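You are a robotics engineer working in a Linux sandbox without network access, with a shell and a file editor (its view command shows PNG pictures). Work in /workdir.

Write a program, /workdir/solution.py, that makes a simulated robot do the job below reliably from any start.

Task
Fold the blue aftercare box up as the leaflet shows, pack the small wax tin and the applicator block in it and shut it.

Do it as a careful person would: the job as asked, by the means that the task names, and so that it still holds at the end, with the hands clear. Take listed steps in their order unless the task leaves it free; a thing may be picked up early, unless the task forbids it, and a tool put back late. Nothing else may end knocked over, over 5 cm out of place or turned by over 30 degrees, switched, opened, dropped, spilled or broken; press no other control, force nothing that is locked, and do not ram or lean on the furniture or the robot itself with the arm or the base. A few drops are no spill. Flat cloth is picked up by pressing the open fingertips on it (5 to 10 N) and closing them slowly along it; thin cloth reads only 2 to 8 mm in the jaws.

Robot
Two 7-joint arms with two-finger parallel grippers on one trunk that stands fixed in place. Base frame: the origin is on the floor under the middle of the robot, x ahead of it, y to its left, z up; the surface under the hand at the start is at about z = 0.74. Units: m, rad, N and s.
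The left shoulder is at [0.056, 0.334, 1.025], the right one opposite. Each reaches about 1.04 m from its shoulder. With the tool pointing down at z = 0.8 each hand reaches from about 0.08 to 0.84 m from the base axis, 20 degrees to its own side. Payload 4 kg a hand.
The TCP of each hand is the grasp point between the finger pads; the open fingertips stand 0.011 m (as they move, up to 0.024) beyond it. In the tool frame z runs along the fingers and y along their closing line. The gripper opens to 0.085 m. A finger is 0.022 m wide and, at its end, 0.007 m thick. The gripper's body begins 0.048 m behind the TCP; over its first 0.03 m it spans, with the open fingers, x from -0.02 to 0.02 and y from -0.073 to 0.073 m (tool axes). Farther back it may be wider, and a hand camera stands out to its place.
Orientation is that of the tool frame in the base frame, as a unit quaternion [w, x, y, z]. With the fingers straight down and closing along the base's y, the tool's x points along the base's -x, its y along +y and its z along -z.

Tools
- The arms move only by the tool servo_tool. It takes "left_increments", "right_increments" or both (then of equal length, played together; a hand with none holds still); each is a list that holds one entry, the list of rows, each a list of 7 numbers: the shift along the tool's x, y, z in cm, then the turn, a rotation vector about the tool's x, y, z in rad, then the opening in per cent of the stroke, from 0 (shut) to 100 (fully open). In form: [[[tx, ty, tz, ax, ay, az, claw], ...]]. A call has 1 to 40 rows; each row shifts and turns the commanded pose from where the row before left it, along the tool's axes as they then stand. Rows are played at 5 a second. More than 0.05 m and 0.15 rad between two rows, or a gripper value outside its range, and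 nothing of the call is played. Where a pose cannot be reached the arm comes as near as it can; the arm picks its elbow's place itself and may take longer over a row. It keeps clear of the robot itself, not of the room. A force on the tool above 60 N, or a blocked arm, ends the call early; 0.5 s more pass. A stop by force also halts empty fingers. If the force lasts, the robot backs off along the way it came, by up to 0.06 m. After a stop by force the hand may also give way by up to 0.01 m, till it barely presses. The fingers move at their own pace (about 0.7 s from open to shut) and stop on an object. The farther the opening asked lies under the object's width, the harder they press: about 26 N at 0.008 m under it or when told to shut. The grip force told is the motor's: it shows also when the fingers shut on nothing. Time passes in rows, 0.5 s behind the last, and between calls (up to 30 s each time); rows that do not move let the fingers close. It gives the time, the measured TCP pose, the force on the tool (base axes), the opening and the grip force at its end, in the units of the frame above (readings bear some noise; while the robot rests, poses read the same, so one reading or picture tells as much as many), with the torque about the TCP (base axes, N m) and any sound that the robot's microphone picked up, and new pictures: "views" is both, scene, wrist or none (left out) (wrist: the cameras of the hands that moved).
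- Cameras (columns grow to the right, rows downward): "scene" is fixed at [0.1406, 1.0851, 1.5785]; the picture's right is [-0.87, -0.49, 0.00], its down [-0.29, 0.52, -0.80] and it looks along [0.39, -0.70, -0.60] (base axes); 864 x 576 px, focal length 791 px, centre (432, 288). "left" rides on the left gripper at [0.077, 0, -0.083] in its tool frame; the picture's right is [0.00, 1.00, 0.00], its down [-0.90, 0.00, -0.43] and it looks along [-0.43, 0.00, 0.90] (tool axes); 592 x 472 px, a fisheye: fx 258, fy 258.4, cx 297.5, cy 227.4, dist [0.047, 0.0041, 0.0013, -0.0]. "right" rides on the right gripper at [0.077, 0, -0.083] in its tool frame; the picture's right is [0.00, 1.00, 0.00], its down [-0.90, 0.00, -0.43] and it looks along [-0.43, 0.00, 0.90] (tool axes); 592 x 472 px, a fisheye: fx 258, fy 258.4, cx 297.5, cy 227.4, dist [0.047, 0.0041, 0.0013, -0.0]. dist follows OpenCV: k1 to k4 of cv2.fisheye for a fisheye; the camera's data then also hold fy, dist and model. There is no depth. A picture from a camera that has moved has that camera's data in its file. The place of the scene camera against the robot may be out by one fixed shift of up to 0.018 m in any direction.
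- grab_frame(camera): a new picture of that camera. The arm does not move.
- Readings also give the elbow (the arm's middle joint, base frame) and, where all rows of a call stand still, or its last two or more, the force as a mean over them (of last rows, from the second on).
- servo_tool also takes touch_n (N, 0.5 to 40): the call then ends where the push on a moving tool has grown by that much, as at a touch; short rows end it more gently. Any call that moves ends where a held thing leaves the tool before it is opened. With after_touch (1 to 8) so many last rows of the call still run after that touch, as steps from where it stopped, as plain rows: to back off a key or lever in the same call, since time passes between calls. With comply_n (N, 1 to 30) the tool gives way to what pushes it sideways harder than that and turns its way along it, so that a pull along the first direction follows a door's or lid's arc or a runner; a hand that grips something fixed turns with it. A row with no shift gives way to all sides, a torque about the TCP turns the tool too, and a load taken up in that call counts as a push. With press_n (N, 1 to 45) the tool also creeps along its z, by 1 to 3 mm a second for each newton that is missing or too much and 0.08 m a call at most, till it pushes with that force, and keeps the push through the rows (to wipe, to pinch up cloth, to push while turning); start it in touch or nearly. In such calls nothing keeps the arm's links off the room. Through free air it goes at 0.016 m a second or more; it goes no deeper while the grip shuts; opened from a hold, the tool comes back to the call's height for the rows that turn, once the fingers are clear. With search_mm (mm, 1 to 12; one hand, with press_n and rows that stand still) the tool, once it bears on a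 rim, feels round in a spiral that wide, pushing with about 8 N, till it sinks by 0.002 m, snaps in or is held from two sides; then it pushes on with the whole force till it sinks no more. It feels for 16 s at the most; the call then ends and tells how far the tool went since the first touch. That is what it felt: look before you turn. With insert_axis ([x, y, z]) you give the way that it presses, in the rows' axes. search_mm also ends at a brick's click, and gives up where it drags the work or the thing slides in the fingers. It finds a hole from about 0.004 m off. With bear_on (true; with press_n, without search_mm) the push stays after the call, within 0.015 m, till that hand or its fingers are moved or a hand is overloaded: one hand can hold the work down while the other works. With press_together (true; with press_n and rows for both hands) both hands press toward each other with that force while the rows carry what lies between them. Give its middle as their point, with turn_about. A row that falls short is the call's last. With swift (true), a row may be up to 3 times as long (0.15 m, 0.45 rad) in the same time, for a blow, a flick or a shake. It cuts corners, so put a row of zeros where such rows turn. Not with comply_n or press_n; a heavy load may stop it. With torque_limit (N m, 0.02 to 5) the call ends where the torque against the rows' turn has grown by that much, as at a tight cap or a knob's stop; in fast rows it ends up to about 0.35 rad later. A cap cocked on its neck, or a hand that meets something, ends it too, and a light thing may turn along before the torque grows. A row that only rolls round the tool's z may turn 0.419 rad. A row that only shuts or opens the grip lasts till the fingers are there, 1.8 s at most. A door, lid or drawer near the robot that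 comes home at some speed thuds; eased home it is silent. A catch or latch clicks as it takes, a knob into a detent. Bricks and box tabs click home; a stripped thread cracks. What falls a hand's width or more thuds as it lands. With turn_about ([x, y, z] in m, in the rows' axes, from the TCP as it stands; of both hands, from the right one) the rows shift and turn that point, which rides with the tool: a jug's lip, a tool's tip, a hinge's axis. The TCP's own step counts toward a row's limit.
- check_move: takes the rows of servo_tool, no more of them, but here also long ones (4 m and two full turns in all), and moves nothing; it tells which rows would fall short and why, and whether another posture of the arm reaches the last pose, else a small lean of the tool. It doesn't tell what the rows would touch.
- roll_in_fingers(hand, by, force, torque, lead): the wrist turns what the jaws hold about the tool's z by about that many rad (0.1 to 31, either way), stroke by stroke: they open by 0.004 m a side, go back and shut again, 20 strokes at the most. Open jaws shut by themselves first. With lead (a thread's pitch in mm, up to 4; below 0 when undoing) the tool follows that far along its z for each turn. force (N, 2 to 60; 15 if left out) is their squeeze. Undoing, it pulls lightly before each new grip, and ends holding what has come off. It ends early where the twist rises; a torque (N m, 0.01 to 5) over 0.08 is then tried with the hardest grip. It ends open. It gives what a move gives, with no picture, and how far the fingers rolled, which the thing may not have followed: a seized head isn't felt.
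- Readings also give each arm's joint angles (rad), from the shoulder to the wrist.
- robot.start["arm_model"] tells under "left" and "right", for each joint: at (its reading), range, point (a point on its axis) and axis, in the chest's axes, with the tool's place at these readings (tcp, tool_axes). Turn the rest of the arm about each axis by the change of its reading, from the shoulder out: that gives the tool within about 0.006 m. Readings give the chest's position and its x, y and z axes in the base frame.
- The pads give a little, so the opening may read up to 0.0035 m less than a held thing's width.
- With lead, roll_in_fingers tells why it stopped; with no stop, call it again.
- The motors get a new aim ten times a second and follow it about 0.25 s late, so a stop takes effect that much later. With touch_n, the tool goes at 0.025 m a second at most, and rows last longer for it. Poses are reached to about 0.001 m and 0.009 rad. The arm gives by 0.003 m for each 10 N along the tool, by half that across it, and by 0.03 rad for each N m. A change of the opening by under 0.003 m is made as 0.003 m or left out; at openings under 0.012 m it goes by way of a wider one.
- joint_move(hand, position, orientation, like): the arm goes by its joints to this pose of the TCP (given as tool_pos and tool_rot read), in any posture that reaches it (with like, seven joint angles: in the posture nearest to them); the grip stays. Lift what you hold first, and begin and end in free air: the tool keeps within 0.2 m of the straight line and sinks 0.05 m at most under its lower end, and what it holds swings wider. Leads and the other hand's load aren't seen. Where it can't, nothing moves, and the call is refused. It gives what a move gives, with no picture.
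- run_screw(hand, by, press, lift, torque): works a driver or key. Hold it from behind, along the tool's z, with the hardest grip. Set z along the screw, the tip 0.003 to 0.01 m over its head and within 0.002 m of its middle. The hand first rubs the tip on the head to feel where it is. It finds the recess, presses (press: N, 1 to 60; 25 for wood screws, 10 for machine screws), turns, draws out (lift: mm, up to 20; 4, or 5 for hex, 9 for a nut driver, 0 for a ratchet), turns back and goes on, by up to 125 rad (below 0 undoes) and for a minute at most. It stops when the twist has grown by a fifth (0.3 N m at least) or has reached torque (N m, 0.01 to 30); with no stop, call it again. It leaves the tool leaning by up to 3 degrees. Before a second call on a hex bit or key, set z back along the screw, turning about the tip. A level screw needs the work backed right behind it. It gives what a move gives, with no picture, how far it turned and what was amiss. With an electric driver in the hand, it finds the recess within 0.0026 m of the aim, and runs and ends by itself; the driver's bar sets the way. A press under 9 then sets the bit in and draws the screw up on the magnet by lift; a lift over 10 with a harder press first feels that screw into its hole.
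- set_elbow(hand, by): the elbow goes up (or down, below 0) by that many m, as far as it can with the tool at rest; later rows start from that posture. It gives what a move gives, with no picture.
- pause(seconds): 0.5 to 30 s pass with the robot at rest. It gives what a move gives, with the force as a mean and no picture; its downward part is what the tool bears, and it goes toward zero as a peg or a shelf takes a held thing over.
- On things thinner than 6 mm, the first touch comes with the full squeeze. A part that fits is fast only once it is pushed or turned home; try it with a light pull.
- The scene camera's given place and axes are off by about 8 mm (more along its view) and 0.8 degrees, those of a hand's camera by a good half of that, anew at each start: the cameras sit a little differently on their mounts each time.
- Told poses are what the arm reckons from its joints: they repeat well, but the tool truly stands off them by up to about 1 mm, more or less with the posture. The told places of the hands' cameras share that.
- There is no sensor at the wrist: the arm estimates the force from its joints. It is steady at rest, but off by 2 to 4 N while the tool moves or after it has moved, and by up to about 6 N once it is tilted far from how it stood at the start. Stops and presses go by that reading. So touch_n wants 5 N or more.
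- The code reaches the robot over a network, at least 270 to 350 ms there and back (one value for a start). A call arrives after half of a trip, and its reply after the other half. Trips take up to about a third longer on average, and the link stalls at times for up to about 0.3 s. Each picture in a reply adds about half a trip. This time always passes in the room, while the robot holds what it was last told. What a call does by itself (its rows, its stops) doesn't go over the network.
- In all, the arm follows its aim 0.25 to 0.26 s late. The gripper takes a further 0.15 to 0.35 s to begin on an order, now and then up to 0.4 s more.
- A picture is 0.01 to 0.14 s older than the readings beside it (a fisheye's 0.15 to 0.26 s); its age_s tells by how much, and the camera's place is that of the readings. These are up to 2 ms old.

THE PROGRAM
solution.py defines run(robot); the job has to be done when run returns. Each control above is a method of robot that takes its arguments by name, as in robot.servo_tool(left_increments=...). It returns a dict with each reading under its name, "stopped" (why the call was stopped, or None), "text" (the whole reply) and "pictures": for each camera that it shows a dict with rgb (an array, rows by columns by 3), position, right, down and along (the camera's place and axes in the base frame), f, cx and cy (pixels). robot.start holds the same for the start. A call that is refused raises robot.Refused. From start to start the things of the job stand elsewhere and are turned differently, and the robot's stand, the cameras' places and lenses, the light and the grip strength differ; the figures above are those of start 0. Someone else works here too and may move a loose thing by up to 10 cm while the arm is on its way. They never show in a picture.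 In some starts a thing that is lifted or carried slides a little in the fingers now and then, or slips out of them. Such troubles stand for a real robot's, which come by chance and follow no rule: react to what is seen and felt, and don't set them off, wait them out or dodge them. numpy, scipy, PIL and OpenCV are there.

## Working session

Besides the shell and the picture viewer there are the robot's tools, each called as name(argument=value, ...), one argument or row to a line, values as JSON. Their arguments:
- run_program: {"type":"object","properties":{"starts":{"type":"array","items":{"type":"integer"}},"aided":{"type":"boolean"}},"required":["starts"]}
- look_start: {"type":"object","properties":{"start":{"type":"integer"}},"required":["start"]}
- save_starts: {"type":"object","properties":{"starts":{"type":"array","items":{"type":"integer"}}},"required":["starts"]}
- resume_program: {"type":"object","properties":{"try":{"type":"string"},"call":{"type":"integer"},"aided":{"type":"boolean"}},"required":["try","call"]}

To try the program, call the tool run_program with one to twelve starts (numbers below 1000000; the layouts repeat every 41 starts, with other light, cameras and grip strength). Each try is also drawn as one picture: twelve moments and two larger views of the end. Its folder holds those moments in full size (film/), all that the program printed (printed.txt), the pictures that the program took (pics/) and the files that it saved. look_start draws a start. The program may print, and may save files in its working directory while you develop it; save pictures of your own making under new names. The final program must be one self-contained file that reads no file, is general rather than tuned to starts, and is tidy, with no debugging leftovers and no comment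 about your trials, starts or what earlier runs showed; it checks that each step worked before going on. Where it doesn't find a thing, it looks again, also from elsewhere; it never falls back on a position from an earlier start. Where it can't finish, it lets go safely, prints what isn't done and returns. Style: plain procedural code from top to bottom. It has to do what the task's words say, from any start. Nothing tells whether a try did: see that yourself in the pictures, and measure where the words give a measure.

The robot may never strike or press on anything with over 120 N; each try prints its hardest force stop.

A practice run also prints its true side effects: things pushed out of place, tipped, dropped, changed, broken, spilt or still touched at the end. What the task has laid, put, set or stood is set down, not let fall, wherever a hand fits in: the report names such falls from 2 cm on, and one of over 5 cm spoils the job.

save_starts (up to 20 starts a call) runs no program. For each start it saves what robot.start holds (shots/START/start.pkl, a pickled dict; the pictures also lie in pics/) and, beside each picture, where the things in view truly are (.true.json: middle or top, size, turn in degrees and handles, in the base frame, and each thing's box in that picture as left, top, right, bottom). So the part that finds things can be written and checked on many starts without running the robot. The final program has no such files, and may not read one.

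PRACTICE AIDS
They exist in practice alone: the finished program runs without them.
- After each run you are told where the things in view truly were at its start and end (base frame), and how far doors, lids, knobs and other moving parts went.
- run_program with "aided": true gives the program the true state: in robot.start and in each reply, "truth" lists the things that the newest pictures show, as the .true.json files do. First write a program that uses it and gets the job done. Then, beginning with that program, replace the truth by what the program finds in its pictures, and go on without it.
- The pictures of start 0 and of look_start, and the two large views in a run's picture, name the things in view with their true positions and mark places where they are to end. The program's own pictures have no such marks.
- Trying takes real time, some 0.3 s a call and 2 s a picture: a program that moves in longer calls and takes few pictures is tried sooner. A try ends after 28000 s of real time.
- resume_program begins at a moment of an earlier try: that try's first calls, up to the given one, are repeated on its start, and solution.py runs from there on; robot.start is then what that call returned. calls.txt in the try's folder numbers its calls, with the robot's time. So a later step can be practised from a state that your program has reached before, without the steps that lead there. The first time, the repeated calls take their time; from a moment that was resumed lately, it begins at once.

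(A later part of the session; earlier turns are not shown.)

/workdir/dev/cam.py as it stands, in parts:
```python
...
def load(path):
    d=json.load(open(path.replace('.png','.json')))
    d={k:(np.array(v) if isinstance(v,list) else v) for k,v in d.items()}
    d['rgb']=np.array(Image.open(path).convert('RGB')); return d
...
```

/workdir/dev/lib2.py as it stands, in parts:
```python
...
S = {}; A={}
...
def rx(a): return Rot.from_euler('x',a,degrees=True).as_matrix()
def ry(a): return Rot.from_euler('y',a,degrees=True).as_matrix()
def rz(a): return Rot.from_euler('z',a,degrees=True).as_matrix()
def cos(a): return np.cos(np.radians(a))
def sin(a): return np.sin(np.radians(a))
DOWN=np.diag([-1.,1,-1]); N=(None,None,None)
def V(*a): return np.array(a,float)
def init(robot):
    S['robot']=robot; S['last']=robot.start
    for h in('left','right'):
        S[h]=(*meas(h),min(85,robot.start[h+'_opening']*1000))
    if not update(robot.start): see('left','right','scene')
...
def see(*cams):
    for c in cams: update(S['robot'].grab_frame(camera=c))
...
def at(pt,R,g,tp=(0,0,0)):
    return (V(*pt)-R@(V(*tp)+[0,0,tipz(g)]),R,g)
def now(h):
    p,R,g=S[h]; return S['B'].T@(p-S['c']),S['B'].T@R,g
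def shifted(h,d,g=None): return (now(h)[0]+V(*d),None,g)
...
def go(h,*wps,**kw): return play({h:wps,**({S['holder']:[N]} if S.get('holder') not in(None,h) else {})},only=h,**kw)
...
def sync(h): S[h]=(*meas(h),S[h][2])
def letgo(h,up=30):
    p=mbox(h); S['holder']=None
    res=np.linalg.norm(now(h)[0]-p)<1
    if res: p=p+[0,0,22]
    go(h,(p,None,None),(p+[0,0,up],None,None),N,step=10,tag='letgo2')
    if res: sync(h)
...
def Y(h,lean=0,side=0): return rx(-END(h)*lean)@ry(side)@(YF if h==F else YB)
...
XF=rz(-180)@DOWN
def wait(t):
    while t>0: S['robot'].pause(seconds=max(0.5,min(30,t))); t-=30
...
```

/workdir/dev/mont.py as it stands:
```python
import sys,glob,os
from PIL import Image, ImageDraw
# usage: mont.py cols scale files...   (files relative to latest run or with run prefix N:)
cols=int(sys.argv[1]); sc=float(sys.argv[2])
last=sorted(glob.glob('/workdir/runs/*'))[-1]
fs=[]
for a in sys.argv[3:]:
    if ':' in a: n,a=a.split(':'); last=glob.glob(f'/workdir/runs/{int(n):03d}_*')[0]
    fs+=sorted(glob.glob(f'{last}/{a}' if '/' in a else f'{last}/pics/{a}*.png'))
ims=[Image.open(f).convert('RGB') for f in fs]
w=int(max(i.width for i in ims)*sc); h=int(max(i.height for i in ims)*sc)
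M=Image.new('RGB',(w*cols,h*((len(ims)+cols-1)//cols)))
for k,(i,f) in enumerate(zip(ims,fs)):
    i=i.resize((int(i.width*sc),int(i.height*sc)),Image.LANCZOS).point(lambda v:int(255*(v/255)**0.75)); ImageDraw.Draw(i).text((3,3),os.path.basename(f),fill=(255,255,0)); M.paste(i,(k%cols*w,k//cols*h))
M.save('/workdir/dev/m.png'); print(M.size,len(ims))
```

```bash
cd /workdir; python3 dev/mont.py 3 0.8 37:172_ 173_ 175_ 176_ 177_ 180_ 181_ 182_; python3 - <<'E'
import json
for t in json.load(open('shots/26/pics/000_scene.true.json'))['things']:
    print({k:v for k,v in t.items() if k not in('box',)})
E
```

```text
(2073, 1840) 12
{'name': 'blue aftercare box', 'centre': [0.497, 0.126, 0.741], 'size': [0.153, 0.163, 0.003], 'yaw': -11.0, 'tilt': 0, 'foot_top_z': [0.74, 0.743]}
{'name': 'small wax tin', 'centre': [0.715, 0.011, 0.749], 'size': [0.056, 0.056, 0.019], 'yaw': -25.0, 'tilt': 0, 'foot_top_z': [0.74, 0.759]}
{'name': 'blue aftercare box inside', 'top': [0.497, 0.128, 0.743], 'size': [0.126, 0.126], 'yaw': -11.0}
{'name': 'applicator block', 'centre': [0.743, -0.105, 0.749], 'size': [0.08, 0.05, 0.019], 'yaw': 74.0, 'tilt': 0, 'foot_top_z': [0.74, 0.759]}
{'name': 'blue aftercare box left lid wing', 'centre': [0.447, 0.352, 0.741], 'handles': [[0.435, 0.367, 0.741]], 'moves': 'turns', 'axis': [0.19, 0.98, 0.0], 'pivot': [0.466, 0.345, 0.741], 'now': 0.0, 'shut_open': [90.0, 0.0]}
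{'name': 'blue aftercare box left back ear', 'centre': [0.417, 0.25, 0.741], 'handles': [[0.431, 0.27, 0.741]], 'moves': 'turns', 'axis': [0.98, -0.19, 0.0], 'pivot': [0.411, 0.222, 0.741], 'now': 0.0, 'shut_open': [90.0, 0.0]}
{'name': 'blue aftercare box lid', 'centre': [0.537, 0.331, 0.741], 'moves': 'turns', 'axis': [0.98, -0.19, 0.0], 'pivot': [0.522, 0.256, 0.741], 'now': 0.0, 'shut_open': [90.0, 0.0]}
{'name': 'blue aftercare box back wall', 'centre': [0.517, 0.231, 0.741], 'moves': 'turns', 'axis': [0.98, -0.19, 0.0], 'pivot': [0.512, 0.206, 0.741], 'now': -0.0, 'shut_open': [90.0, 0.0]}
{'name': 'blue aftercare box inner wall', 'centre': [0.465, -0.036, 0.741], 'handles': [[0.462, -0.052, 0.741]], 'moves': 'turns', 'axis': [-0.98, 0.19, 0.0], 'pivot': [0.47, -0.011, 0.741], 'now': 0.0, 'shut_open': [90.0, 0.0]}
{'name': 'blue aftercare box lid flap', 'centre': [0.555, 0.427, 0.741], 'handles': [[0.558, 0.441, 0.741]], 'moves': 'turns', 'axis': [0.98, -0.19, 0.0], 'pivot': [0.551, 0.406, 0.741], 'now': 0.0, 'shut_open': [90.0, 0.0]}
{'name': 'blue aftercare box wall top', 'centre': [0.471, -0.008, 0.741], 'moves': 'turns', 'axis': [-0.98, 0.19, 0.0], 'pivot': [0.471, -0.004, 0.741], 'now': -0.0, 'shut_open': [90.0, 0.0]}
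{'name': 'blue aftercare box left side', 'centre': [0.396, 0.146, 0.741], 'moves': 'turns', 'axis': [0.19, 0.98, 0.0], 'pivot': [0.422, 0.141, 0.741], 'now': -0.0, 'shut_open': [90.0, 0.0]}
{'name': 'blue aftercare box right lid wing', 'centre': [0.627, 0.317, 0.741], 'handles': [[0.645, 0.326, 0.741]], 'moves': 'turns', 'axis': [-0.19, -0.98, 0.0], 'pivot': [0.607, 0.318, 0.741], 'now': 0.0, 'shut_open': [90.0, 0.0]}
{'name': 'blue aftercare box right back ear', 'centre': [0.617, 0.211, 0.741], 'handles': [[0.617, 0.234, 0.741]], 'moves': 'turns', 'axis': [0.98, -0.19, 0.0], 'pivot': [0.612, 0.183, 0.741], 'now': 0.0, 'shut_open': [90.0, 0.0]}
{'name': 'blue aftercare box front wall', 'centre': [0.476, 0.021, 0.741], 'moves': 'turns', 'axis': [-0.98, 0.19, 0.0], 'pivot': [0.481, 0.046, 0.741], 'now': -0.0, 'shut_open': [90.0, 0.0]}
{'name': 'blue aftercare box left front ear', 'centre': [0.376, 0.04, 0.741], 'handles': [[0.382, 0.016, 0.741]], 'moves': 'turns', 'axis': [-0.98, 0.19, 0.0], 'pivot': [0.381, 0.069, 0.741], 'now': -0.0, 'shut_open': [90.0, 0.0]}
```

View /workdir/dev/m.png

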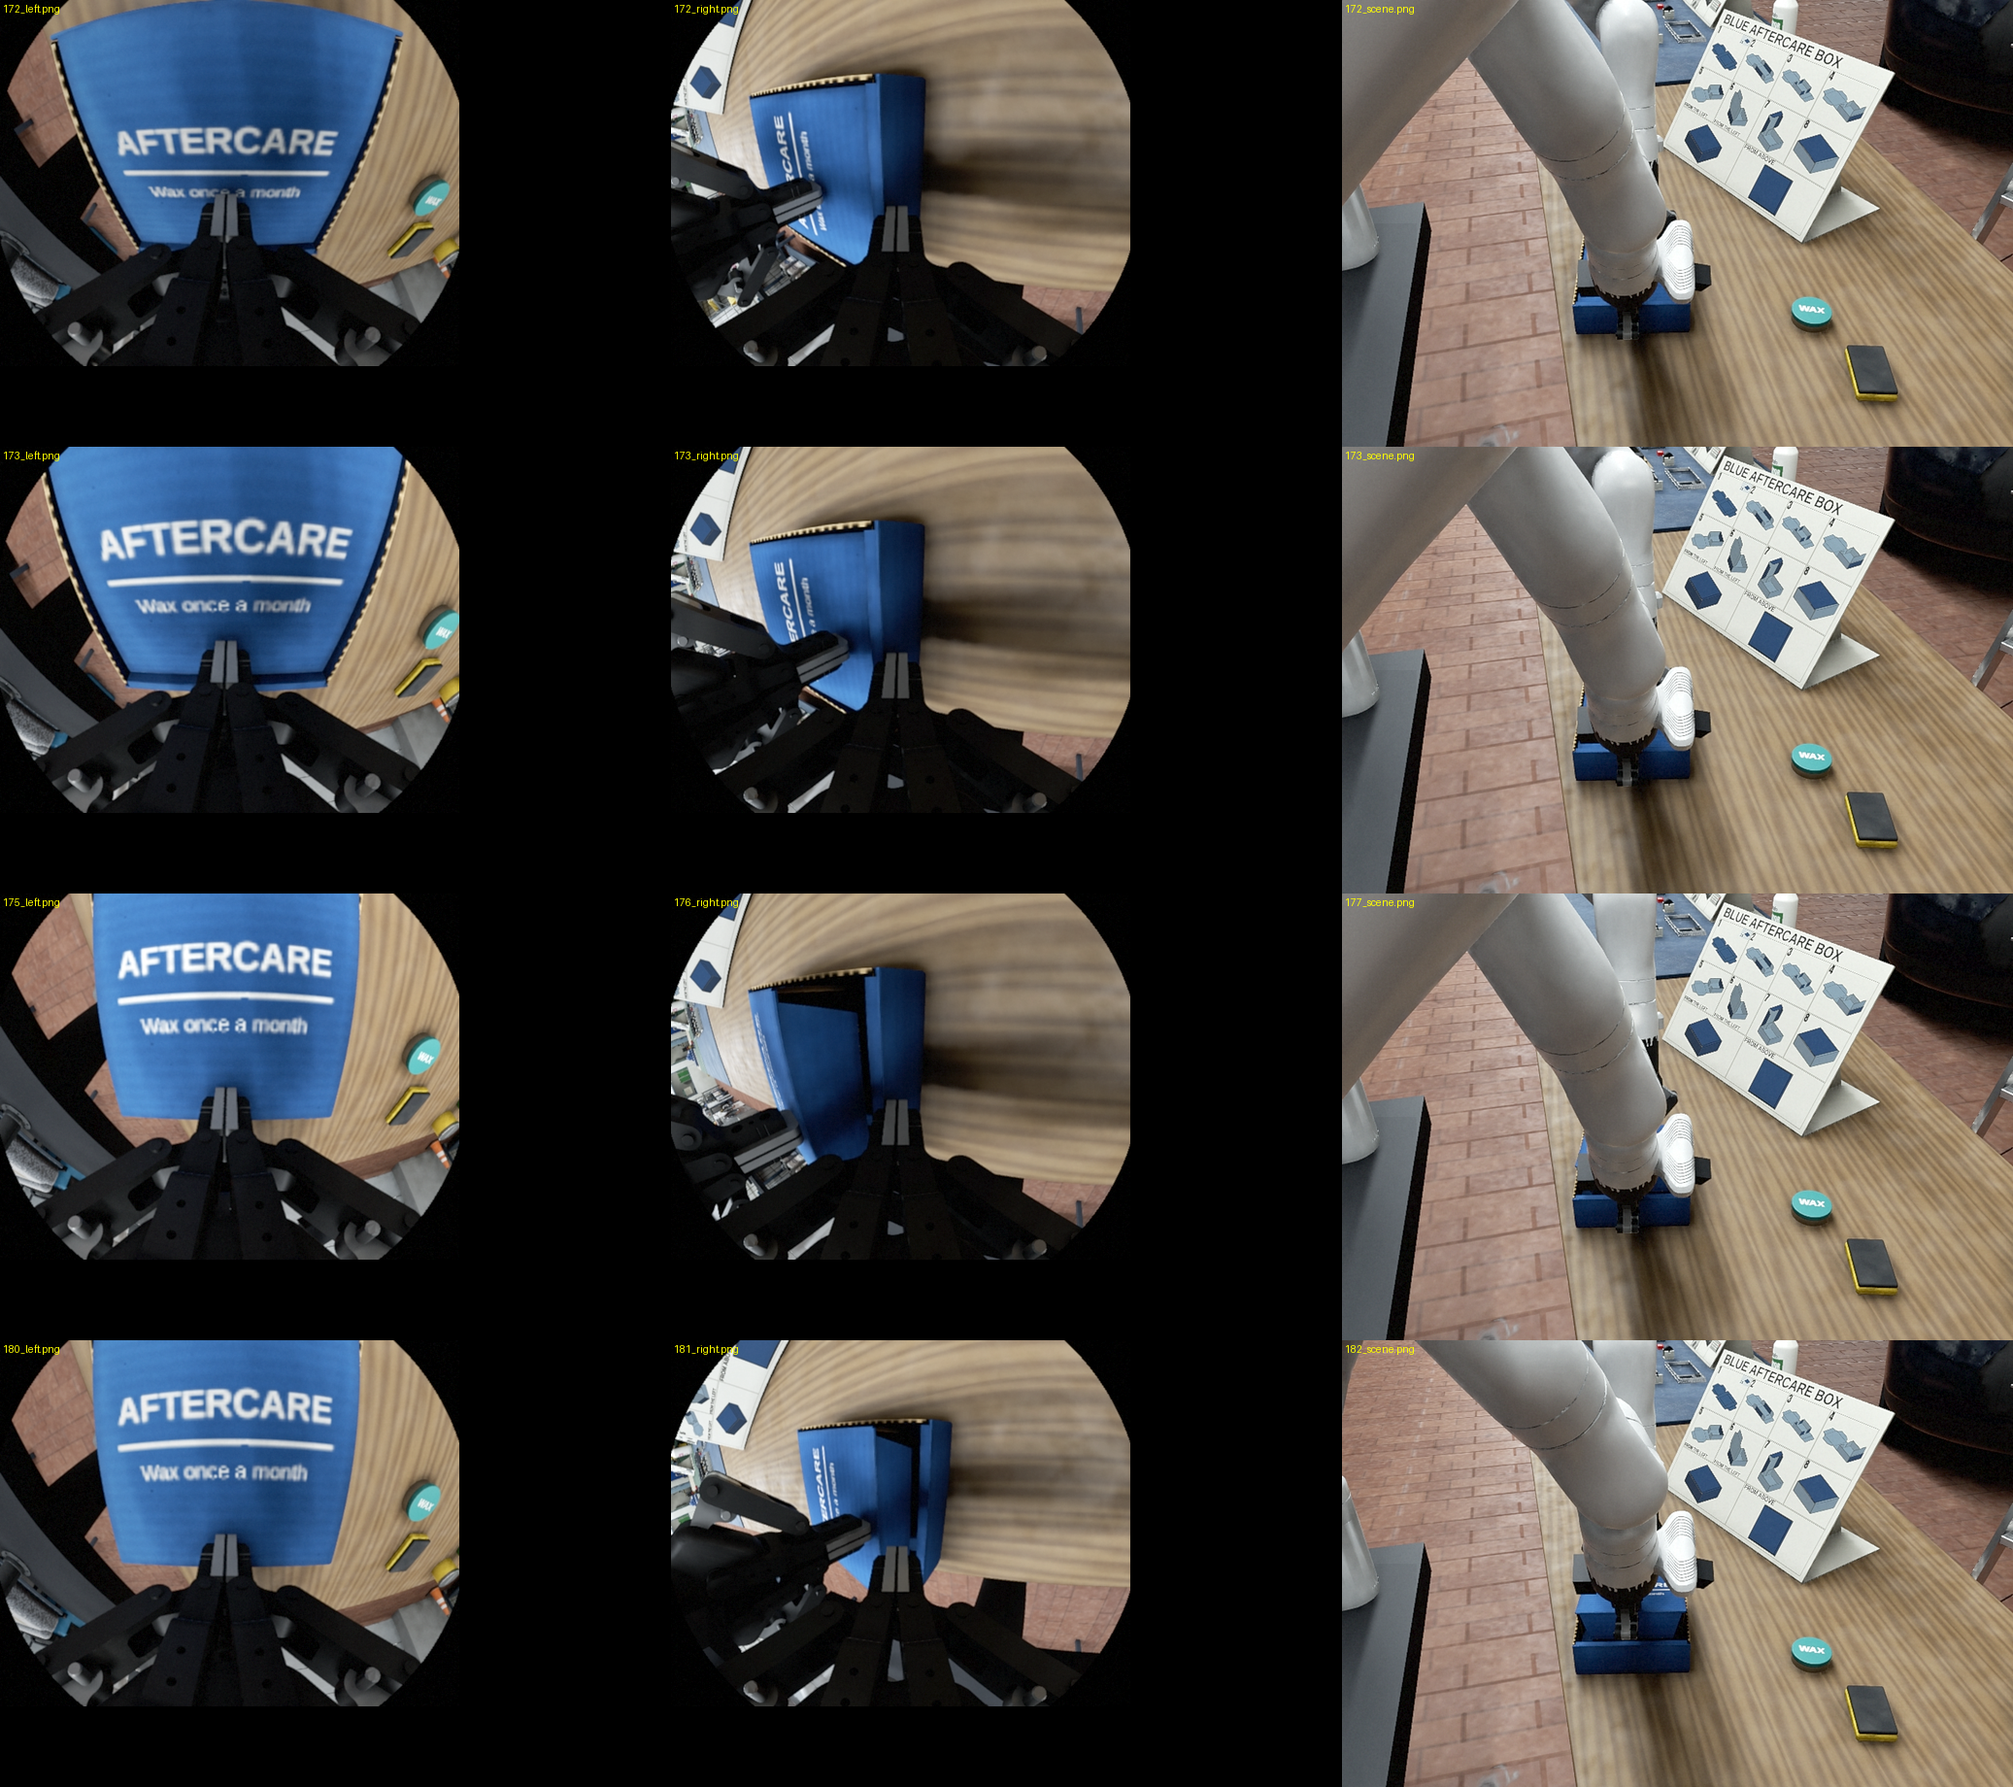

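```bash
cd /workdir; cat > dev/e11.py <<'E'
def run(robot):
    init(robot); S[B]=(*S[B][:2],0); S[F]=(*S[F][:2],0)
    R=now(B)[1]; tp=(-11,0,0)
    go(B,shifted(B,(-3,0,-13)),N,N,step=4,tag='hard',views='wrist')
    go(F,shifted(F,(0,-50,30)),tag='pre')
    for t in (30,60,120):
        wait(t)
        go(B,shifted(B,(0,0,25)),shifted(B,(0,20,125)),N,N,step=12,tag='up',views='wrist'); see('right')
        go(B,shifted(B,(0,-20,-100)),shifted(B,(0,-20,-125)),N,N,step=8,tag='down',views='wrist'); see('right')
E
cat dev/lib2.py dev/e11.py > solution.py
```

```text
(no output)
```

resume_program(
  try="037_start26",
  call=129,
  aided=true,
)

```text
start 26: the program ran to its end; ended at 801 s after 21 calls; force stops 0; side effects: care box lid is still touched; picture: runs/038_start26/film.png
truly, at the start (base frame, m): blue aftercare box middle [0.497, 0.126, 0.741], turned -11.0 degrees; small wax tin middle [0.715, 0.011, 0.749], turned -25.0 degrees; blue aftercare box inside top [0.497, 0.128, 0.743], turned -11.0 degrees; applicator block middle [0.743, -0.105, 0.749], turned 74.0 degrees; blue aftercare box left lid wing middle [0.447, 0.352, 0.741], turned to 0.0 degrees (shut 90.0, open 0.0); blue aftercare box left back ear middle [0.417, 0.25, 0.741], turned to 0.0 degrees (shut 90.0, open 0.0); blue aftercare box lid middle [0.537, 0.331, 0.741], turned to 0.0 degrees (shut 90.0, open 0.0); blue aftercare box back wall middle [0.517, 0.231, 0.741], turned to -0.0 degrees (shut 90.0, open 0.0); blue aftercare box inner wall middle [0.465, -0.036, 0.741], turned to 0.0 degrees (shut 90.0, open 0.0); blue aftercare box lid flap middle [0.555, 0.427, 0.741], turned to 0.0 degrees (shut 90.0, open 0.0); blue aftercare box wall top middle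 [0.471, -0.008, 0.741], turned to -0.0 degrees (shut 90.0, open 0.0); blue aftercare box left side middle [0.396, 0.146, 0.741], turned to -0.0 degrees (shut 90.0, open 0.0); blue aftercare box right lid wing middle [0.627, 0.317, 0.741], turned to 0.0 degrees (shut 90.0, open 0.0); blue aftercare box right back ear middle [0.617, 0.211, 0.741], turned to 0.0 degrees (shut 90.0, open 0.0); blue aftercare box front wall middle [0.476, 0.021, 0.741], turned to -0.0 degrees (shut 90.0, open 0.0); blue aftercare box left front ear middle [0.376, 0.04, 0.741], turned to -0.0 degrees (shut 90.0, open 0.0)
truly, at the end (base frame, m): blue aftercare box middle [0.478, 0.128, 0.741], turned -14.0 degrees; small wax tin middle [0.715, 0.011, 0.749], turned -25.0 degrees; blue aftercare box inside top [0.478, 0.129, 0.743], turned -14.0 degrees; applicator block middle [0.743, -0.105, 0.749], turned 74.0 degrees; blue aftercare box wall top middle [0.458, 0.052, 0.792], turned to 92.3 degrees (shut 90.0, open 0.0); blue aftercare box inner wall middle [0.459, 0.055, 0.767], turned to 86.9 degrees (shut 90.0, open 0.0); blue aftercare box lid middle [0.479, 0.132, 0.788], turned to 92.5 degrees (shut 90.0, open 0.0); blue aftercare box front wall middle [0.458, 0.048, 0.767], turned to 89.5 degrees (shut 90.0, open 0.0); blue aftercare box right lid wing middle [0.548, 0.113, 0.769], turned to 90.4 degrees (shut 90.0, open 0.0); blue aftercare box right side middle [0.552, 0.109, 0.767], turned to 89.8 degrees (shut 90.0, open 0.0); blue aftercare box left lid wing middle [0.409, 0.148, 0.769], turned to 90.6 degrees (shut 90.0, open 0.0); blue aftercare box left side middle [0.403, 0.147, 0.767], turned to 89.8 degrees (shut 90.0, open 0.0); blue aftercare box back wall middle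 [0.498, 0.207, 0.767], turned to 90.5 degrees (shut 90.0, open 0.0); blue aftercare box right back ear middle [0.543, 0.192, 0.767], turned to 90.1 degrees (shut 90.0, open 0.0)
truly, parts that move: blue aftercare box left lid wing turns from 90 (shut) to 0 (open) degrees: 0 at the start, 0 to 100.2 on the way, 90.6 at the end; blue aftercare box left back ear turns from 90 (shut) to 0 (open) degrees: 0 at the start, 0 to 90.2 on the way, 90.1 at the end; blue aftercare box lid turns from 90 (shut) to 0 (open) degrees: 0 at the start, -3.6 to 92.7 on the way, 92.5 at the end; blue aftercare box back wall turns from 90 (shut) to 0 (open) degrees: -0 at the start, -0 to 90.5 on the way, 90.5 at the end; blue aftercare box inner wall turns from 90 (shut) to 0 (open) degrees: 0 at the start, 0 to 86.9 on the way, 86.9 at the end; blue aftercare box lid flap turns from 90 (shut) to 0 (open) degrees: 0 at the start, 0 to 104 on the way, 103.7 at the end; blue aftercare box wall top turns from 90 (shut) to 0 (open) degrees: -0 at the start, -0 to 92.7 on the way, 92.3 at the end; blue aftercare box left side turns from 90 (shut) to 0 (open) degrees: -0 at the start, -0 to 89.8 on the way, 89.8 at the end
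      bw=90.5 fw=89.5 iw=86.7 lbe=90.0 lid=92.5 llw=96.1 ls=89.5 rbe=90.0 rlw=94.6 rs=89.5 wt=92.5 box=[0.484, 0.124, 0.741] -12.0 t0
[hard] 554s l [ -0.3 -39.7  72.6] e[ 2.7 -0.1 12.7] 0.5d F[-6.  5. 43.] o0.0 oF[-1.  1. -1.] 
       box=[0.484, 0.124, 0.741] -12.0 t0
[up] 590s l [ -4.7 -20.9 174. ] e[ -1.7  -1.3 -10.9] 0.7d F[ 0.  0. -1.] o0.0 oF[-0.  2. -2.] 
      bw=81.0 lf=103.4 lid=59.2 rbe=89.0 box=[0.478, 0.125, 0.741] -13.0 t0
      lbe=89.0 box=[0.478, 0.125, 0.741] -13.0 t0
[down] 596s l [  0.8 -41.3  72.4] e[-2.6 -1.9 12.5] 0.3d F[-13.   4.  44.] o0.0 oF[-0.  2. -2.] 
      bw=90.5 lbe=90.2 lf=104.0 lid=92.5 llw=93.9 rbe=90.2 rlw=93.0 box=[0.478, 0.126, 0.741] -13.0 t0
[up] 662s l [  2.6 -22.4 174. ] e[ -1.   -2.1 -10.9] 0.6d F[-0.  0. -1.] o0.0 oF[-0.  2. -2.] 
      bw=80.9 lf=103.3 lid=59.3 llw=91.6 rbe=89.0 rlw=91.2 box=[0.477, 0.127, 0.741] -13.0 t0
      lbe=89.0 box=[0.477, 0.127, 0.741] -13.0 t0
[down] 667s l [  2.1 -43.7  72.6] e[-2.7 -2.6 12.7] 0.4d F[-14.   4.  45.] o0.0 oF[-0.  2. -2.] 
      bw=90.3 lbe=89.8 lf=103.8 lid=92.7 llw=91.0 rbe=89.8 rlw=90.8 box=[0.478, 0.127, 0.741] -13.0 t0
       None
[up] 794s l [  2.9 -24.3 174.7] e[ -0.9  -3.  -10.2] 0.7d F[-2. -0. -2.] o0.0 oF[-0.  2. -1.] 
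      bw=80.9 lf=103.3 lid=59.3 llw=90.7 rbe=89.0 rlw=90.5 None
      lbe=89.0 box=[0.477, 0.127, 0.742] -14.0 t0
[down] 800s l [  3.7 -45.   72.2] e[-1.4 -4.1 12.3] 0.3d F[-11.   5.  43.] o0.0 oF[-0.  2. -1.] 
      bw=90.5 lbe=90.1 lf=103.7 lid=92.5 ls=89.8 rbe=90.1 rs=89.8 box=[0.478, 0.128, 0.741] -14.0 t0
```

```bash
cd /workdir; tail -3 runs/038_start26/calls.txt; cat > dev/e11.py <<'E'
def lidpt(bw,lid,u,n,x=0): return V(x,81.7,1.5)+rx(bw)@(V(0,51,0)+rx(lid)@V(0,u,n))
def run(robot):
    init(robot); S[B]=(*S[B][:2],0); S[F]=(*S[F][:2],0)
    tp=(-11,0,0)
    go(B,shifted(B,(0,0,25)),N,N,step=8,tag='up'); sync(B)
    go(F,at((0,-200,140),rx(50)@XF,0),tag='pre',views='wrist')
    for a in(80,60,45,30,10):
        go(B,at(lidpt(88,a,110,-1.5),Y(B,35-a/4),0,tp),N,N,step=10,tag='up',views='wrist'); see('right')
    wait(20); see('right','scene'); print(A)
E
cat dev/lib2.py dev/e11.py > solution.py
```

```text
148 795.0 s grab_frame
149 799.7 s servo_tool
150 800.2 s grab_frame
```

resume_program(
  try="038_start26",
  call=149,
  aided=true,
)

```text
start 26: the program ran to its end; ended at 840 s after 15 calls; force stops 0; side effects: none; picture: runs/039_start26/film.png
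truly, at the start (base frame, m): blue aftercare box middle [0.497, 0.126, 0.741], turned -11.0 degrees; small wax tin middle [0.715, 0.011, 0.749], turned -25.0 degrees; blue aftercare box inside top [0.497, 0.128, 0.743], turned -11.0 degrees; applicator block middle [0.743, -0.105, 0.749], turned 74.0 degrees; blue aftercare box left lid wing middle [0.447, 0.352, 0.741], turned to 0.0 degrees (shut 90.0, open 0.0); blue aftercare box left back ear middle [0.417, 0.25, 0.741], turned to 0.0 degrees (shut 90.0, open 0.0); blue aftercare box lid middle [0.537, 0.331, 0.741], turned to 0.0 degrees (shut 90.0, open 0.0); blue aftercare box back wall middle [0.517, 0.231, 0.741], turned to -0.0 degrees (shut 90.0, open 0.0); blue aftercare box inner wall middle [0.465, -0.036, 0.741], turned to 0.0 degrees (shut 90.0, open 0.0); blue aftercare box lid flap middle [0.555, 0.427, 0.741], turned to 0.0 degrees (shut 90.0, open 0.0); blue aftercare box wall top middle [0.471, -0.008, 0.741], turned to -0.0 degrees (shut 90.0, open 0.0); blue aftercare box left side middle [0.396, 0.146, 0.741], turned to -0.0 degrees (shut 90.0, open 0.0); blue aftercare box right lid wing middle [0.627, 0.317, 0.741], turned to 0.0 degrees (shut 90.0, open 0.0); blue aftercare box right back ear middle [0.617, 0.211, 0.741], turned to 0.0 degrees (shut 90.0, open 0.0); blue aftercare box front wall middle [0.476, 0.021, 0.741], turned to -0.0 degrees (shut 90.0, open 0.0); blue aftercare box left front ear middle [0.376, 0.04, 0.741], turned to -0.0 degrees (shut 90.0, open 0.0)
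truly, at the end (base frame, m): blue aftercare box middle [0.477, 0.128, 0.742], turned -14.0 degrees; small wax tin middle [0.715, 0.011, 0.749], turned -25.0 degrees; blue aftercare box inside top [0.477, 0.13, 0.743], turned -14.0 degrees; applicator block middle [0.743, -0.105, 0.749], turned 74.0 degrees; blue aftercare box lid flap middle [0.487, 0.167, 0.914], turned to 103.2 degrees (shut 90.0, open 0.0); blue aftercare box lid middle [0.498, 0.211, 0.854], turned to 57.7 degrees (shut 90.0, open 0.0); blue aftercare box right lid wing middle [0.563, 0.174, 0.85], turned to 90.4 degrees (shut 90.0, open 0.0); blue aftercare box left lid wing middle [0.423, 0.209, 0.85], turned to 90.6 degrees (shut 90.0, open 0.0); blue aftercare box back wall middle [0.501, 0.222, 0.762], turned to 53.0 degrees (shut 90.0, open 0.0); blue aftercare box right back ear middle [0.543, 0.193, 0.767], turned to 87.2 degrees (shut 90.0, open 0.0); blue aftercare box left back ear middle [0.45, 0.217, 0.767], turned to 87.2 degrees (shut 90.0, open 0.0); blue aftercare box wall top middle [0.458, 0.052, 0.792], turned to 92.3 degrees (shut 90.0, open 0.0); blue aftercare box front wall middle [0.457, 0.049, 0.767], turned to 89.5 degrees (shut 90.0, open 0.0); blue aftercare box right side middle [0.551, 0.109, 0.767], turned to 89.8 degrees (shut 90.0, open 0.0); blue aftercare box left side middle [0.403, 0.147, 0.767], turned to 89.8 degrees (shut 90.0, open 0.0); leaflet middle [0.794, 0.41, 0.873], turned -70.0 degrees
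truly, parts that move: blue aftercare box left lid wing turns from 90 (shut) to 0 (open) degrees: 0 at the start, 0 to 100.2 on the way, 90.6 at the end; blue aftercare box left back ear turns from 90 (shut) to 0 (open) degrees: 0 at the start, 0 to 90.2 on the way, 87.2 at the end; blue aftercare box lid turns from 90 (shut) to 0 (open) degrees: 0 at the start, 0 to 92.9 on the way, 57.7 at the end; blue aftercare box back wall turns from 90 (shut) to 0 (open) degrees: -0 at the start, -0 to 90.5 on the way, 53 at the end; blue aftercare box inner wall turns from 90 (shut) to 0 (open) degrees: 0 at the start, 0 to 86.9 on the way, 86.9 at the end; blue aftercare box lid flap turns from 90 (shut) to 0 (open) degrees: 0 at the start, 0 to 103.3 on the way, 103.2 at the end; blue aftercare box wall top turns from 90 (shut) to 0 (open) degrees: -0 at the start, -0 to 92.5 on the way, 92.3 at the end; blue aftercare box left side turns from 90 (shut) to 0 (open) degrees: -0 at the start, -0 to 89.8 on the way, 89.8 at the end
      bw=90.5 fw=89.5 iw=86.9 lid=92.5 llw=90.6 ls=89.8 rbe=90.1 rlw=90.4 rs=89.8 wt=92.3 box=[0.478, 0.128, 0.741] -14.0 t0
[up] 802s l [  2.2 -45.2  74.9] e[ -1.    1.  -22.5] 0.5d F[-2.  1. -0.] o0.0 oF[-0.  2. -1.] 
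      bw=89.1 lid=92.9 rbe=89.6 box=[0.477, 0.128, 0.741] -14.0 t0
[up] 807s l [ 0.3 -7.1 97.5] e[ 0.3 -0.2  0.4] 0.3d F[-2. -0. -0.] o0.0 oF[-1.  3. -1.] 
      bw=86.5 lid=82.0 box=[0.477, 0.129, 0.741] -14.0 t0
      lf=103.3 rbe=89.4 box=[0.477, 0.129, 0.741] -14.0 t0
[up] 810s l [  0.3   8.7 131.8] e[ 0.3 -0.8  1. ] 0.3d F[-2.  0. -1.] o0.0 oF[-1.  3. -1.] 
      bw=83.5 lid=65.0 rbe=89.2 box=[0.477, 0.128, 0.742] -14.0 t0
      lbe=89.2 box=[0.477, 0.128, 0.741] -14.0 t0
[up] 812s l [  0.9  28.1 152.6] e[ 0.9 -1.2  1.1] 0.3d F[-0. -0. -1.] o0.0 oF[-1.  3. -1.] 
      bw=77.9 lbe=88.9 lid=57.8 rbe=88.9 box=[0.477, 0.128, 0.741] -14.0 t0
       box=[0.477, 0.128, 0.741] -14.0 t0
[up] 814s l [  0.3  53.6 167.8] e[ 0.3 -0.4  1.3] 0.3d F[-2.  1. -1.] o0.0 oF[-1.  3. -1.] 
      bw=67.0 lbe=88.2 lid=57.4 rbe=88.2 box=[0.477, 0.128, 0.741] -14.0 t0
[up] 817s l [  0.7  90.5 176.4] e[ 0.7 -1.4  0.5] 0.3d F[-1. -0. -1.] o0.0 oF[-1.  3. -1.] 
      bw=53.0 lbe=87.2 lid=57.7 rbe=87.2 box=[0.477, 0.128, 0.742] -14.0 t0
{'wt': 92.3, 'iw': 86.9, 'lid': 57.7, 'fw': 89.5, 'rlw': 90.4, 'rs': 89.8, 'llw': 90.6, 'ls': 89.8, 'bw': 53.0, 'rbe': 87.2, 'lf': 103.2, 'lbe': 87.2}
```

```bash
cd /workdir; tail -12 runs/030_start26/printed.txt; sed -n '/^def run/,$p' runs/030_start26/solution.py;  sed -n '/^def run/,$p' runs/034_start26/solution.py; cat runs/034_start26/printed.txt; cat runs/034_start26/calls.txt | tr '\n' ' '
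```

```text
   !! stops so far: 1
[arc] 418s l [  0.4 276.7  60.7] e[ 0.4 -0.6  0.2] 0.2d F[-1.  3. -2.] o39.6 oF[-1. -1.  2.] 
      lf=0.3 box=[0.491, 0.111, 0.741] -11.0 t0
   !! stops so far: 1
       box=[0.491, 0.111, 0.742] -11.0 t0
   !! stops so far: 1
   !! stops so far: 1
[bend] 428s l [  1.2 264.7  25.5] e[1.2 0.5 6.1] 0.5d F[-2.  2. 12.] o0.0 oF[-0.  0.  2.] 
       box=[0.492, 0.112, 0.742] -11.0 t0
   !! stops so far: 1
       box=[0.492, 0.112, 0.742] -11.0 t0
       box=[0.492, 0.112, 0.742] -11.0 t0
def run(robot):
    init(robot)
    letgo(B,50); see('left','right')
    go(B,at((-140,40,160),DOWN,0),at((-120,160,160),rz(90)@DOWN,0),at((-60,260,160),rz(180)@DOWN,0),at((0,300,120),Y(B,18),40),tag='pre',views='wrist')
    go(F,at((0,100,120),Y(F,22),0),tag='pre')
    hold(F,0,205,35,22)
    wing(-1,175,1); wing(1,185,30); endflap(185,30)
    see('scene')
def run(robot):
    init(robot)
    hold(F,0,215,35,22)
    wing(1,175,1); letgo(F,70)
    go(F,at((0,-50,80),Y(F,15),0),tag='pre',views='wrist'); hold(F,0,-45,20,15)
    def pose(a,g,up=0):
        return at(V(0,81.7,1.5)+rx(a)@V(0,204-(18+up)*sin(14),(18+up)*cos(14)),rx(a*0.4+10)@XF,g)
    go(B,at((0,290,120),rz(225)@DOWN,30),pose(0,30,50),pose(0,30),pose(0,0),N,N,N,tag='grip',views='wrist')
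    go(B,*[pose(a,0) for a in range(4,61,4)],N,tag='raise',views='both')
    go(B,*[pose(a,0) for a in range(55,29,-5)],pose(30,30),N,N,pose(30,30,50),tag='rel',views='both')
      iw=86.5 lbe=84.3 lf=103.7 llw=96.2 ls=89.6 rbe=83.1 rs=89.6 wt=92.7 box=[0.486, 0.12, 0.742] -12.0 t0
[bear1] 471s r [ -0.4 215.5  28.5] e[ 2.2  5.3 18.9] 1.2d F[ 1.  1. 16.] o0.0 oF[-0.  1. -1.] 
[bear2] 472s r [ -0.4 215.4  28.4] e[ 2.2  6.7 25. ] 1.3d F[-0. -1. 22.] o0.0 oF[-0.  1. -1.] 
[in] 479s l [ 92.4 221.9  26.6] e[7.6 0.4 2.7] 1.4d F[12.  1. -0.] o42.0 oF[-3. -2. 22.] 
[arc] 483s l [ 64.6 221.6  61.7] e[ 4.1  0.1 -0.5] 0.5d F[ 6.  1. -3.] o38.8 oF[-5. -4. 23.] 
      rlw=22.1 box=[0.484, 0.121, 0.742] -12.0 t0
[bend] 493s l [ 54.  247.9  33.2] e[ 3.6 -1.3  2.8] 0.6d F[ 2. -0.  4.] o0.0 oF[-3. -2. 22.] 
      rlw=167.3 box=[0.484, 0.121, 0.742] -12.0 t0
      rlw=94.6 box=[0.484, 0.121, 0.742] -12.0 t0
[letgo2] 501s r [ -1.2 214.7  99.6] e[ 0.3 -0.6  1. ] 0.4d F[ 0.  1. -1.] o0.0 oF[-0.  0. -1.] 
      fw=89.5 box=[0.484, 0.12, 0.742] -12.0 t0
[bear1] 508s r [  0.3 -41.2  28.3] e[ 2.3  2.4 10.4] 0.6d F[-1.  0. 15.] o0.0 oF[-1.  0. -0.] 
[bear2] 510s r [  0.2 -41.3  28.2] e[ 4.   4.  14.1] 0.8d F[-1.  0. 19.] o0.0 oF[-1.  0. -0.] 
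[grip] 514s l [  0.8 278.   42.4] e[ 0.8  0.9 -0.2] 0.7d F[-0.  3. -1.] o2.8 oF[ 0.  0. 18.] 
      lf=100.8 box=[0.484, 0.12, 0.741] -12.0 t0
[raise] 519s l [  1.2 151.3 201.9] e[ 1.2 -1.6 -1.1] 0.5d F[ 2.  3. -1.] o3.2 oF[-0.  0. 18.] 
      bw=23.3 lf=52.2 lid=49.0 box=[0.484, 0.12, 0.741] -12.0 t0
      lf=82.0 lfe=89.6 lid=18.8 box=[0.484, 0.12, 0.741] -12.0 t0
1 8.2 s servo_tool 2 10.2 s servo_tool 3 12.4 s servo_tool 4 14.3 s servo_tool 5 17.2 s servo_tool 6 23.9 s servo_tool 7 26.6 s servo_tool 8 28.8 s servo_tool 9 33.4 s servo_tool 10 59.2 s pause 11 85.1 s pause 12 88.6 s servo_tool 13 91.6 s servo_tool 14 98.3 s servo_tool 15 101.7 s servo_tool 16 104.0 s servo_tool 17 108.6 s servo_tool 18 134.5 s pause 19 160.3 s pause 20 163.8 s servo_tool 21 165.2 s servo_tool 22 166.8 s servo_tool 23 169.0 s servo_tool 24 170.6 s servo_tool 25 172.9 s servo_tool 26 178.1 s servo_tool 27 181.5 s servo_tool 28 185.4 s servo_tool 29 190.6 s servo_tool 30 194.0 s servo_tool 31 196.4 s servo_tool 32 197.8 s servo_tool 33 199.6 s servo_tool 34 201.8 s servo_tool 35 203.5 s servo_tool 36 206.1 s servo_tool 37 211.4 s servo_tool 38 215.6 s servo_tool 39 218.7 s servo_tool 40 223.9 s servo_tool 41 228.1 s servo_tool 42 231.9 s servo_tool 43 238.9 s servo_tool 44 241.7 s servo_tool 45 246.5 s servo_tool 46 249.6 s servo_tool 47 252.5 s servo_tool 48 256.5 s servo_tool 49 259.4 s servo_tool 50 261.4 s servo_tool 51 263.1 s servo_tool 52 264.9 s servo_tool 53 266.5 s servo_tool 54 269.1 s servo_tool 55 271.9 s servo_tool 56 281.7 s servo_tool 57 284.6 s servo_tool 58 287.2 s servo_tool 59 289.0 s servo_tool 60 291.3 s servo_tool 61 293.4 s servo_tool 62 296.1 s servo_tool 63 298.4 s servo_tool 64 300.9 s servo_tool 65 302.9 s servo_tool 66 304.6 s servo_tool 67 307.0 s servo_tool 68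 308.4 s servo_tool 69 310.8 s servo_tool 70 311.1 s grab_frame 71 311.6 s grab_frame 72 321.3 s servo_tool 73 322.5 s servo_tool 74 326.6 s servo_tool 75 328.7 s servo_tool 76 330.9 s servo_tool 77 332.3 s servo_tool 78 334.8 s servo_tool 79 340.6 s servo_tool 80 343.3 s servo_tool 81 345.8 s servo_tool 82 350.4 s servo_tool 83 352.6 s pause 84 355.8 s servo_tool 85 359.0 s servo_tool 86 364.8 s servo_tool 87 367.4 s servo_tool 88 369.9 s servo_tool 89 374.5 s servo_tool 90 405.7 s pause 91 409.1 s servo_tool 92 413.3 s servo_tool 93 419.1 s servo_tool 94 421.4 s servo_tool 95 423.9 s servo_tool 96 428.6 s servo_tool 97 459.7 s pause 98 463.1 s servo_tool 99 463.8 s grab_frame 100 466.9 s servo_tool 101 468.3 s servo_tool 102 470.7 s servo_tool 103 472.1 s servo_tool 104 476.2 s servo_tool 105 478.8 s servo_tool 106 482.9 s servo_tool 107 485.6 s servo_tool 108 487.9 s servo_tool 109 492.6 s servo_tool 110 494.8 s pause 111 498.0 s servo_tool 112 501.4 s servo_tool 113 504.6 s servo_tool 114 506.3 s servo_tool 115 508.2 s servo_tool 116 509.6 s servo_tool 117 514.2 s servo_tool 118 518.6 s servo_tool 119 522.1 s servo_tool 
```

```bash
cd /workdir; cat > dev/e12.py <<'E'
def lidpt(bw,lid,u,n,x=0): return V(x,81.7,1.5)+rx(bw)@(V(0,51,0)+rx(lid)@V(0,u,n))
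def run(robot):
    init(robot); S['holder']=F; S[F]=(*S[F][:2],0); see('left','right','scene'); print(A)
    def pose(b,l,g,up=0): return at(lidpt(b,l,85+up*sin(40),18+up*cos(40),-70),rx(b+l)@ry(6)@Y(B,40),g)
    b0,l0=A['bw'],A['lid']
    if b0>20: b0=3
    go(B,at((-40,290,180),rx(-10)@rz(225)@DOWN,30),pose(b0,l0,30,60),pose(b0,l0,30),pose(b0,l0,0),N,N,N,tag='grip',views='wrist')
    go(B,*[pose(b0+(70-b0)*t,l0*(1-t),0) for t in np.linspace(0,1,18)],N,tag='raise',views='wrist')
    go(B,*[pose(a,0,0) for a in range(70,29,-5)],pose(30,0,30),N,N,pose(30,0,30,60),tag='rel',views='both')
    letgo(F,70)
    RF=rx(30)@XF
    go(F,at((0,-90,100),rx(20)@rz(-225)@DOWN,0),at((0,-96,62),RF,0),at((0,-85,40),RF,0,(0,-7,0)),tag='pre',views='wrist')
    R=Y(B,35); tp=(-11,0,0)
    go(B,at((0,290,220),R,0,tp),at((0,285,100),R,0,tp),tag='pre',views='wrist')
    go(B,*[at(lidpt(a,0,153,-1.5)+[0,-9,-13],R,0,tp) for a in range(35,91,5)],N,tag='push',views='wrist')
    go(B,*[at(lidpt(90,a,110,-1.5),Y(B,35-a/4),0,tp) for a in range(10,61,5)],N,step=10,tag='push',views='wrist')
    go(F,at((0,-90,60),RF,0,(0,-7,0)),at((0,-71,57),RF,0,(0,-7,0)),tag='ramp',views='wrist')
    for a in(66,70,74,78):
        go(B,at(lidpt(90,a,110,-1.5),Y(B,35-a/4),0,tp),N,step=4,tag='push',views='wrist'); see('right')
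    go(F,at((0,-100,62),RF,0,(0,-7,0)),at((0,-88,40),RF,0,(0,-7,0)),tag='pre',views='wrist')
    for a in(84,90):
        go(B,at(lidpt(90,a,110,-1.5),Y(B,35-a/4),0,tp),N,step=4,tag='push',views='wrist'); see('right')
    go(B,shifted(B,(0,-25,0)),shifted(B,(-3,-25,-18)),N,N,step=5,tag='press',views='both')
    letgo(B,40); see('left','right'); print(A)
E
cat dev/lib2.py dev/e12.py > solution.py
```

```text
(no output)
```

resume_program(
  try="034_start26",
  call=119,
  aided=true,
)

```text
start 26: the program crashed; ended at 524 s after 3 calls; force stops 0; side effects: care box is still touched; picture: runs/040_start26/film.png
truly, at the start (base frame, m): blue aftercare box middle [0.497, 0.126, 0.741], turned -11.0 degrees; small wax tin middle [0.715, 0.011, 0.749], turned -25.0 degrees; blue aftercare box inside top [0.497, 0.128, 0.743], turned -11.0 degrees; applicator block middle [0.743, -0.105, 0.749], turned 74.0 degrees; blue aftercare box left lid wing middle [0.447, 0.352, 0.741], turned to 0.0 degrees (shut 90.0, open 0.0); blue aftercare box left back ear middle [0.417, 0.25, 0.741], turned to 0.0 degrees (shut 90.0, open 0.0); blue aftercare box lid middle [0.537, 0.331, 0.741], turned to 0.0 degrees (shut 90.0, open 0.0); blue aftercare box back wall middle [0.517, 0.231, 0.741], turned to -0.0 degrees (shut 90.0, open 0.0); blue aftercare box inner wall middle [0.465, -0.036, 0.741], turned to 0.0 degrees (shut 90.0, open 0.0); blue aftercare box lid flap middle [0.555, 0.427, 0.741], turned to 0.0 degrees (shut 90.0, open 0.0); blue aftercare box wall top middle [0.471, -0.008, 0.741], turned to -0.0 degrees (shut 90.0, open 0.0); blue aftercare box left side middle [0.396, 0.146, 0.741], turned to -0.0 degrees (shut 90.0, open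 0.0); blue aftercare box right lid wing middle [0.627, 0.317, 0.741], turned to 0.0 degrees (shut 90.0, open 0.0); blue aftercare box right back ear middle [0.617, 0.211, 0.741], turned to 0.0 degrees (shut 90.0, open 0.0); blue aftercare box front wall middle [0.476, 0.021, 0.741], turned to -0.0 degrees (shut 90.0, open 0.0); blue aftercare box left front ear middle [0.376, 0.04, 0.741], turned to -0.0 degrees (shut 90.0, open 0.0)
truly, at the end (base frame, m): blue aftercare box middle [0.484, 0.12, 0.741], turned -12.0 degrees; small wax tin middle [0.715, 0.011, 0.749], turned -25.0 degrees; blue aftercare box inside top [0.484, 0.122, 0.743], turned -12.0 degrees; applicator block middle [0.743, -0.105, 0.749], turned 74.0 degrees; blue aftercare box inner wall middle [0.469, 0.047, 0.767], turned to 86.5 degrees (shut 90.0, open 0.0); blue aftercare box front wall middle [0.467, 0.04, 0.767], turned to 89.5 degrees (shut 90.0, open 0.0); blue aftercare box wall top middle [0.468, 0.043, 0.792], turned to 92.7 degrees (shut 90.0, open 0.0); blue aftercare box left front ear middle [0.421, 0.053, 0.767], turned to 89.6 degrees (shut 90.0, open 0.0); blue aftercare box right side middle [0.559, 0.105, 0.767], turned to 89.6 degrees (shut 90.0, open 0.0); blue aftercare box left side middle [0.409, 0.136, 0.767], turned to 89.6 degrees (shut 90.0, open 0.0); blue aftercare box lid flap middle [0.538, 0.381, 0.828], turned to 82.0 degrees (shut 90.0, open 0.0); blue aftercare box left back ear middle [0.453, 0.209, 0.767], turned to 84.3 degrees (shut 90.0, open 0.0); blue aftercare box right back ear middle [0.548, 0.19, 0.767], turned to 83.1 degrees (shut 90.0, open 0.0); blue aftercare box right lid wing middle [0.593, 0.299, 0.796], turned to 94.6 degrees (shut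 90.0, open 0.0); blue aftercare box lid middle [0.525, 0.318, 0.777], turned to 18.8 degrees (shut 90.0, open 0.0); blue aftercare box left lid wing middle [0.455, 0.328, 0.796], turned to 96.2 degrees (shut 90.0, open 0.0)
truly, parts that move: blue aftercare box left lid wing turns from 90 (shut) to 0 (open) degrees: 0 at the start, 0 to 96.2 on the way, 96.2 at the end; blue aftercare box left back ear turns from 90 (shut) to 0 (open) degrees: 0 at the start, 0 to 84.3 on the way, 84.3 at the end; blue aftercare box lid turns from 90 (shut) to 0 (open) degrees: 0 at the start, 0 to 18.8 on the way, 18.8 at the end; blue aftercare box back wall turns from 90 (shut) to 0 (open) degrees: -0 at the start, -0 to -0 on the way, -0 at the end; blue aftercare box inner wall turns from 90 (shut) to 0 (open) degrees: 0 at the start, 0 to 86.5 on the way, 86.5 at the end; blue aftercare box lid flap turns from 90 (shut) to 0 (open) degrees: 0 at the start, 0 to 82 on the way, 82 at the end; blue aftercare box wall top turns from 90 (shut) to 0 (open) degrees: -0 at the start, -0 to 92.7 on the way, 92.7 at the end; blue aftercare box left side turns from 90 (shut) to 0 (open) degrees: -0 at the start, -0 to 89.6 on the way, 89.6 at the end
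      fw=89.5 iw=86.5 lbe=84.3 lf=82.0 lfe=89.6 lid=18.8 llw=96.2 ls=89.6 rbe=83.1 rlw=94.6 rs=89.6 wt=92.7 box=[0.484, 0.12, 0.741] -12.0 t0
{'iw': 86.5, 'fw': 89.5, 'wt': 92.7, 'lfe': 89.6, 'rs': 89.6, 'ls': 89.6, 'lf': 82.0, 'lbe': 84.3, 'rbe': 83.1, 'rlw': 94.6, 'lid': 18.8, 'llw': 96.2}
Traceback (most recent call last):
  File "solution.py", line 169, in run
    b0,l0=A['bw'],A['lid']
          ~^^^^^^
KeyError: 'bw'
```

```bash
cd /workdir; sed -i "s/b0,l0=A\['bw'\]/b0,l0=0/" dev/e12.py; cat dev/lib2.py dev/e12.py > solution.py
```

```text
(no output)
```

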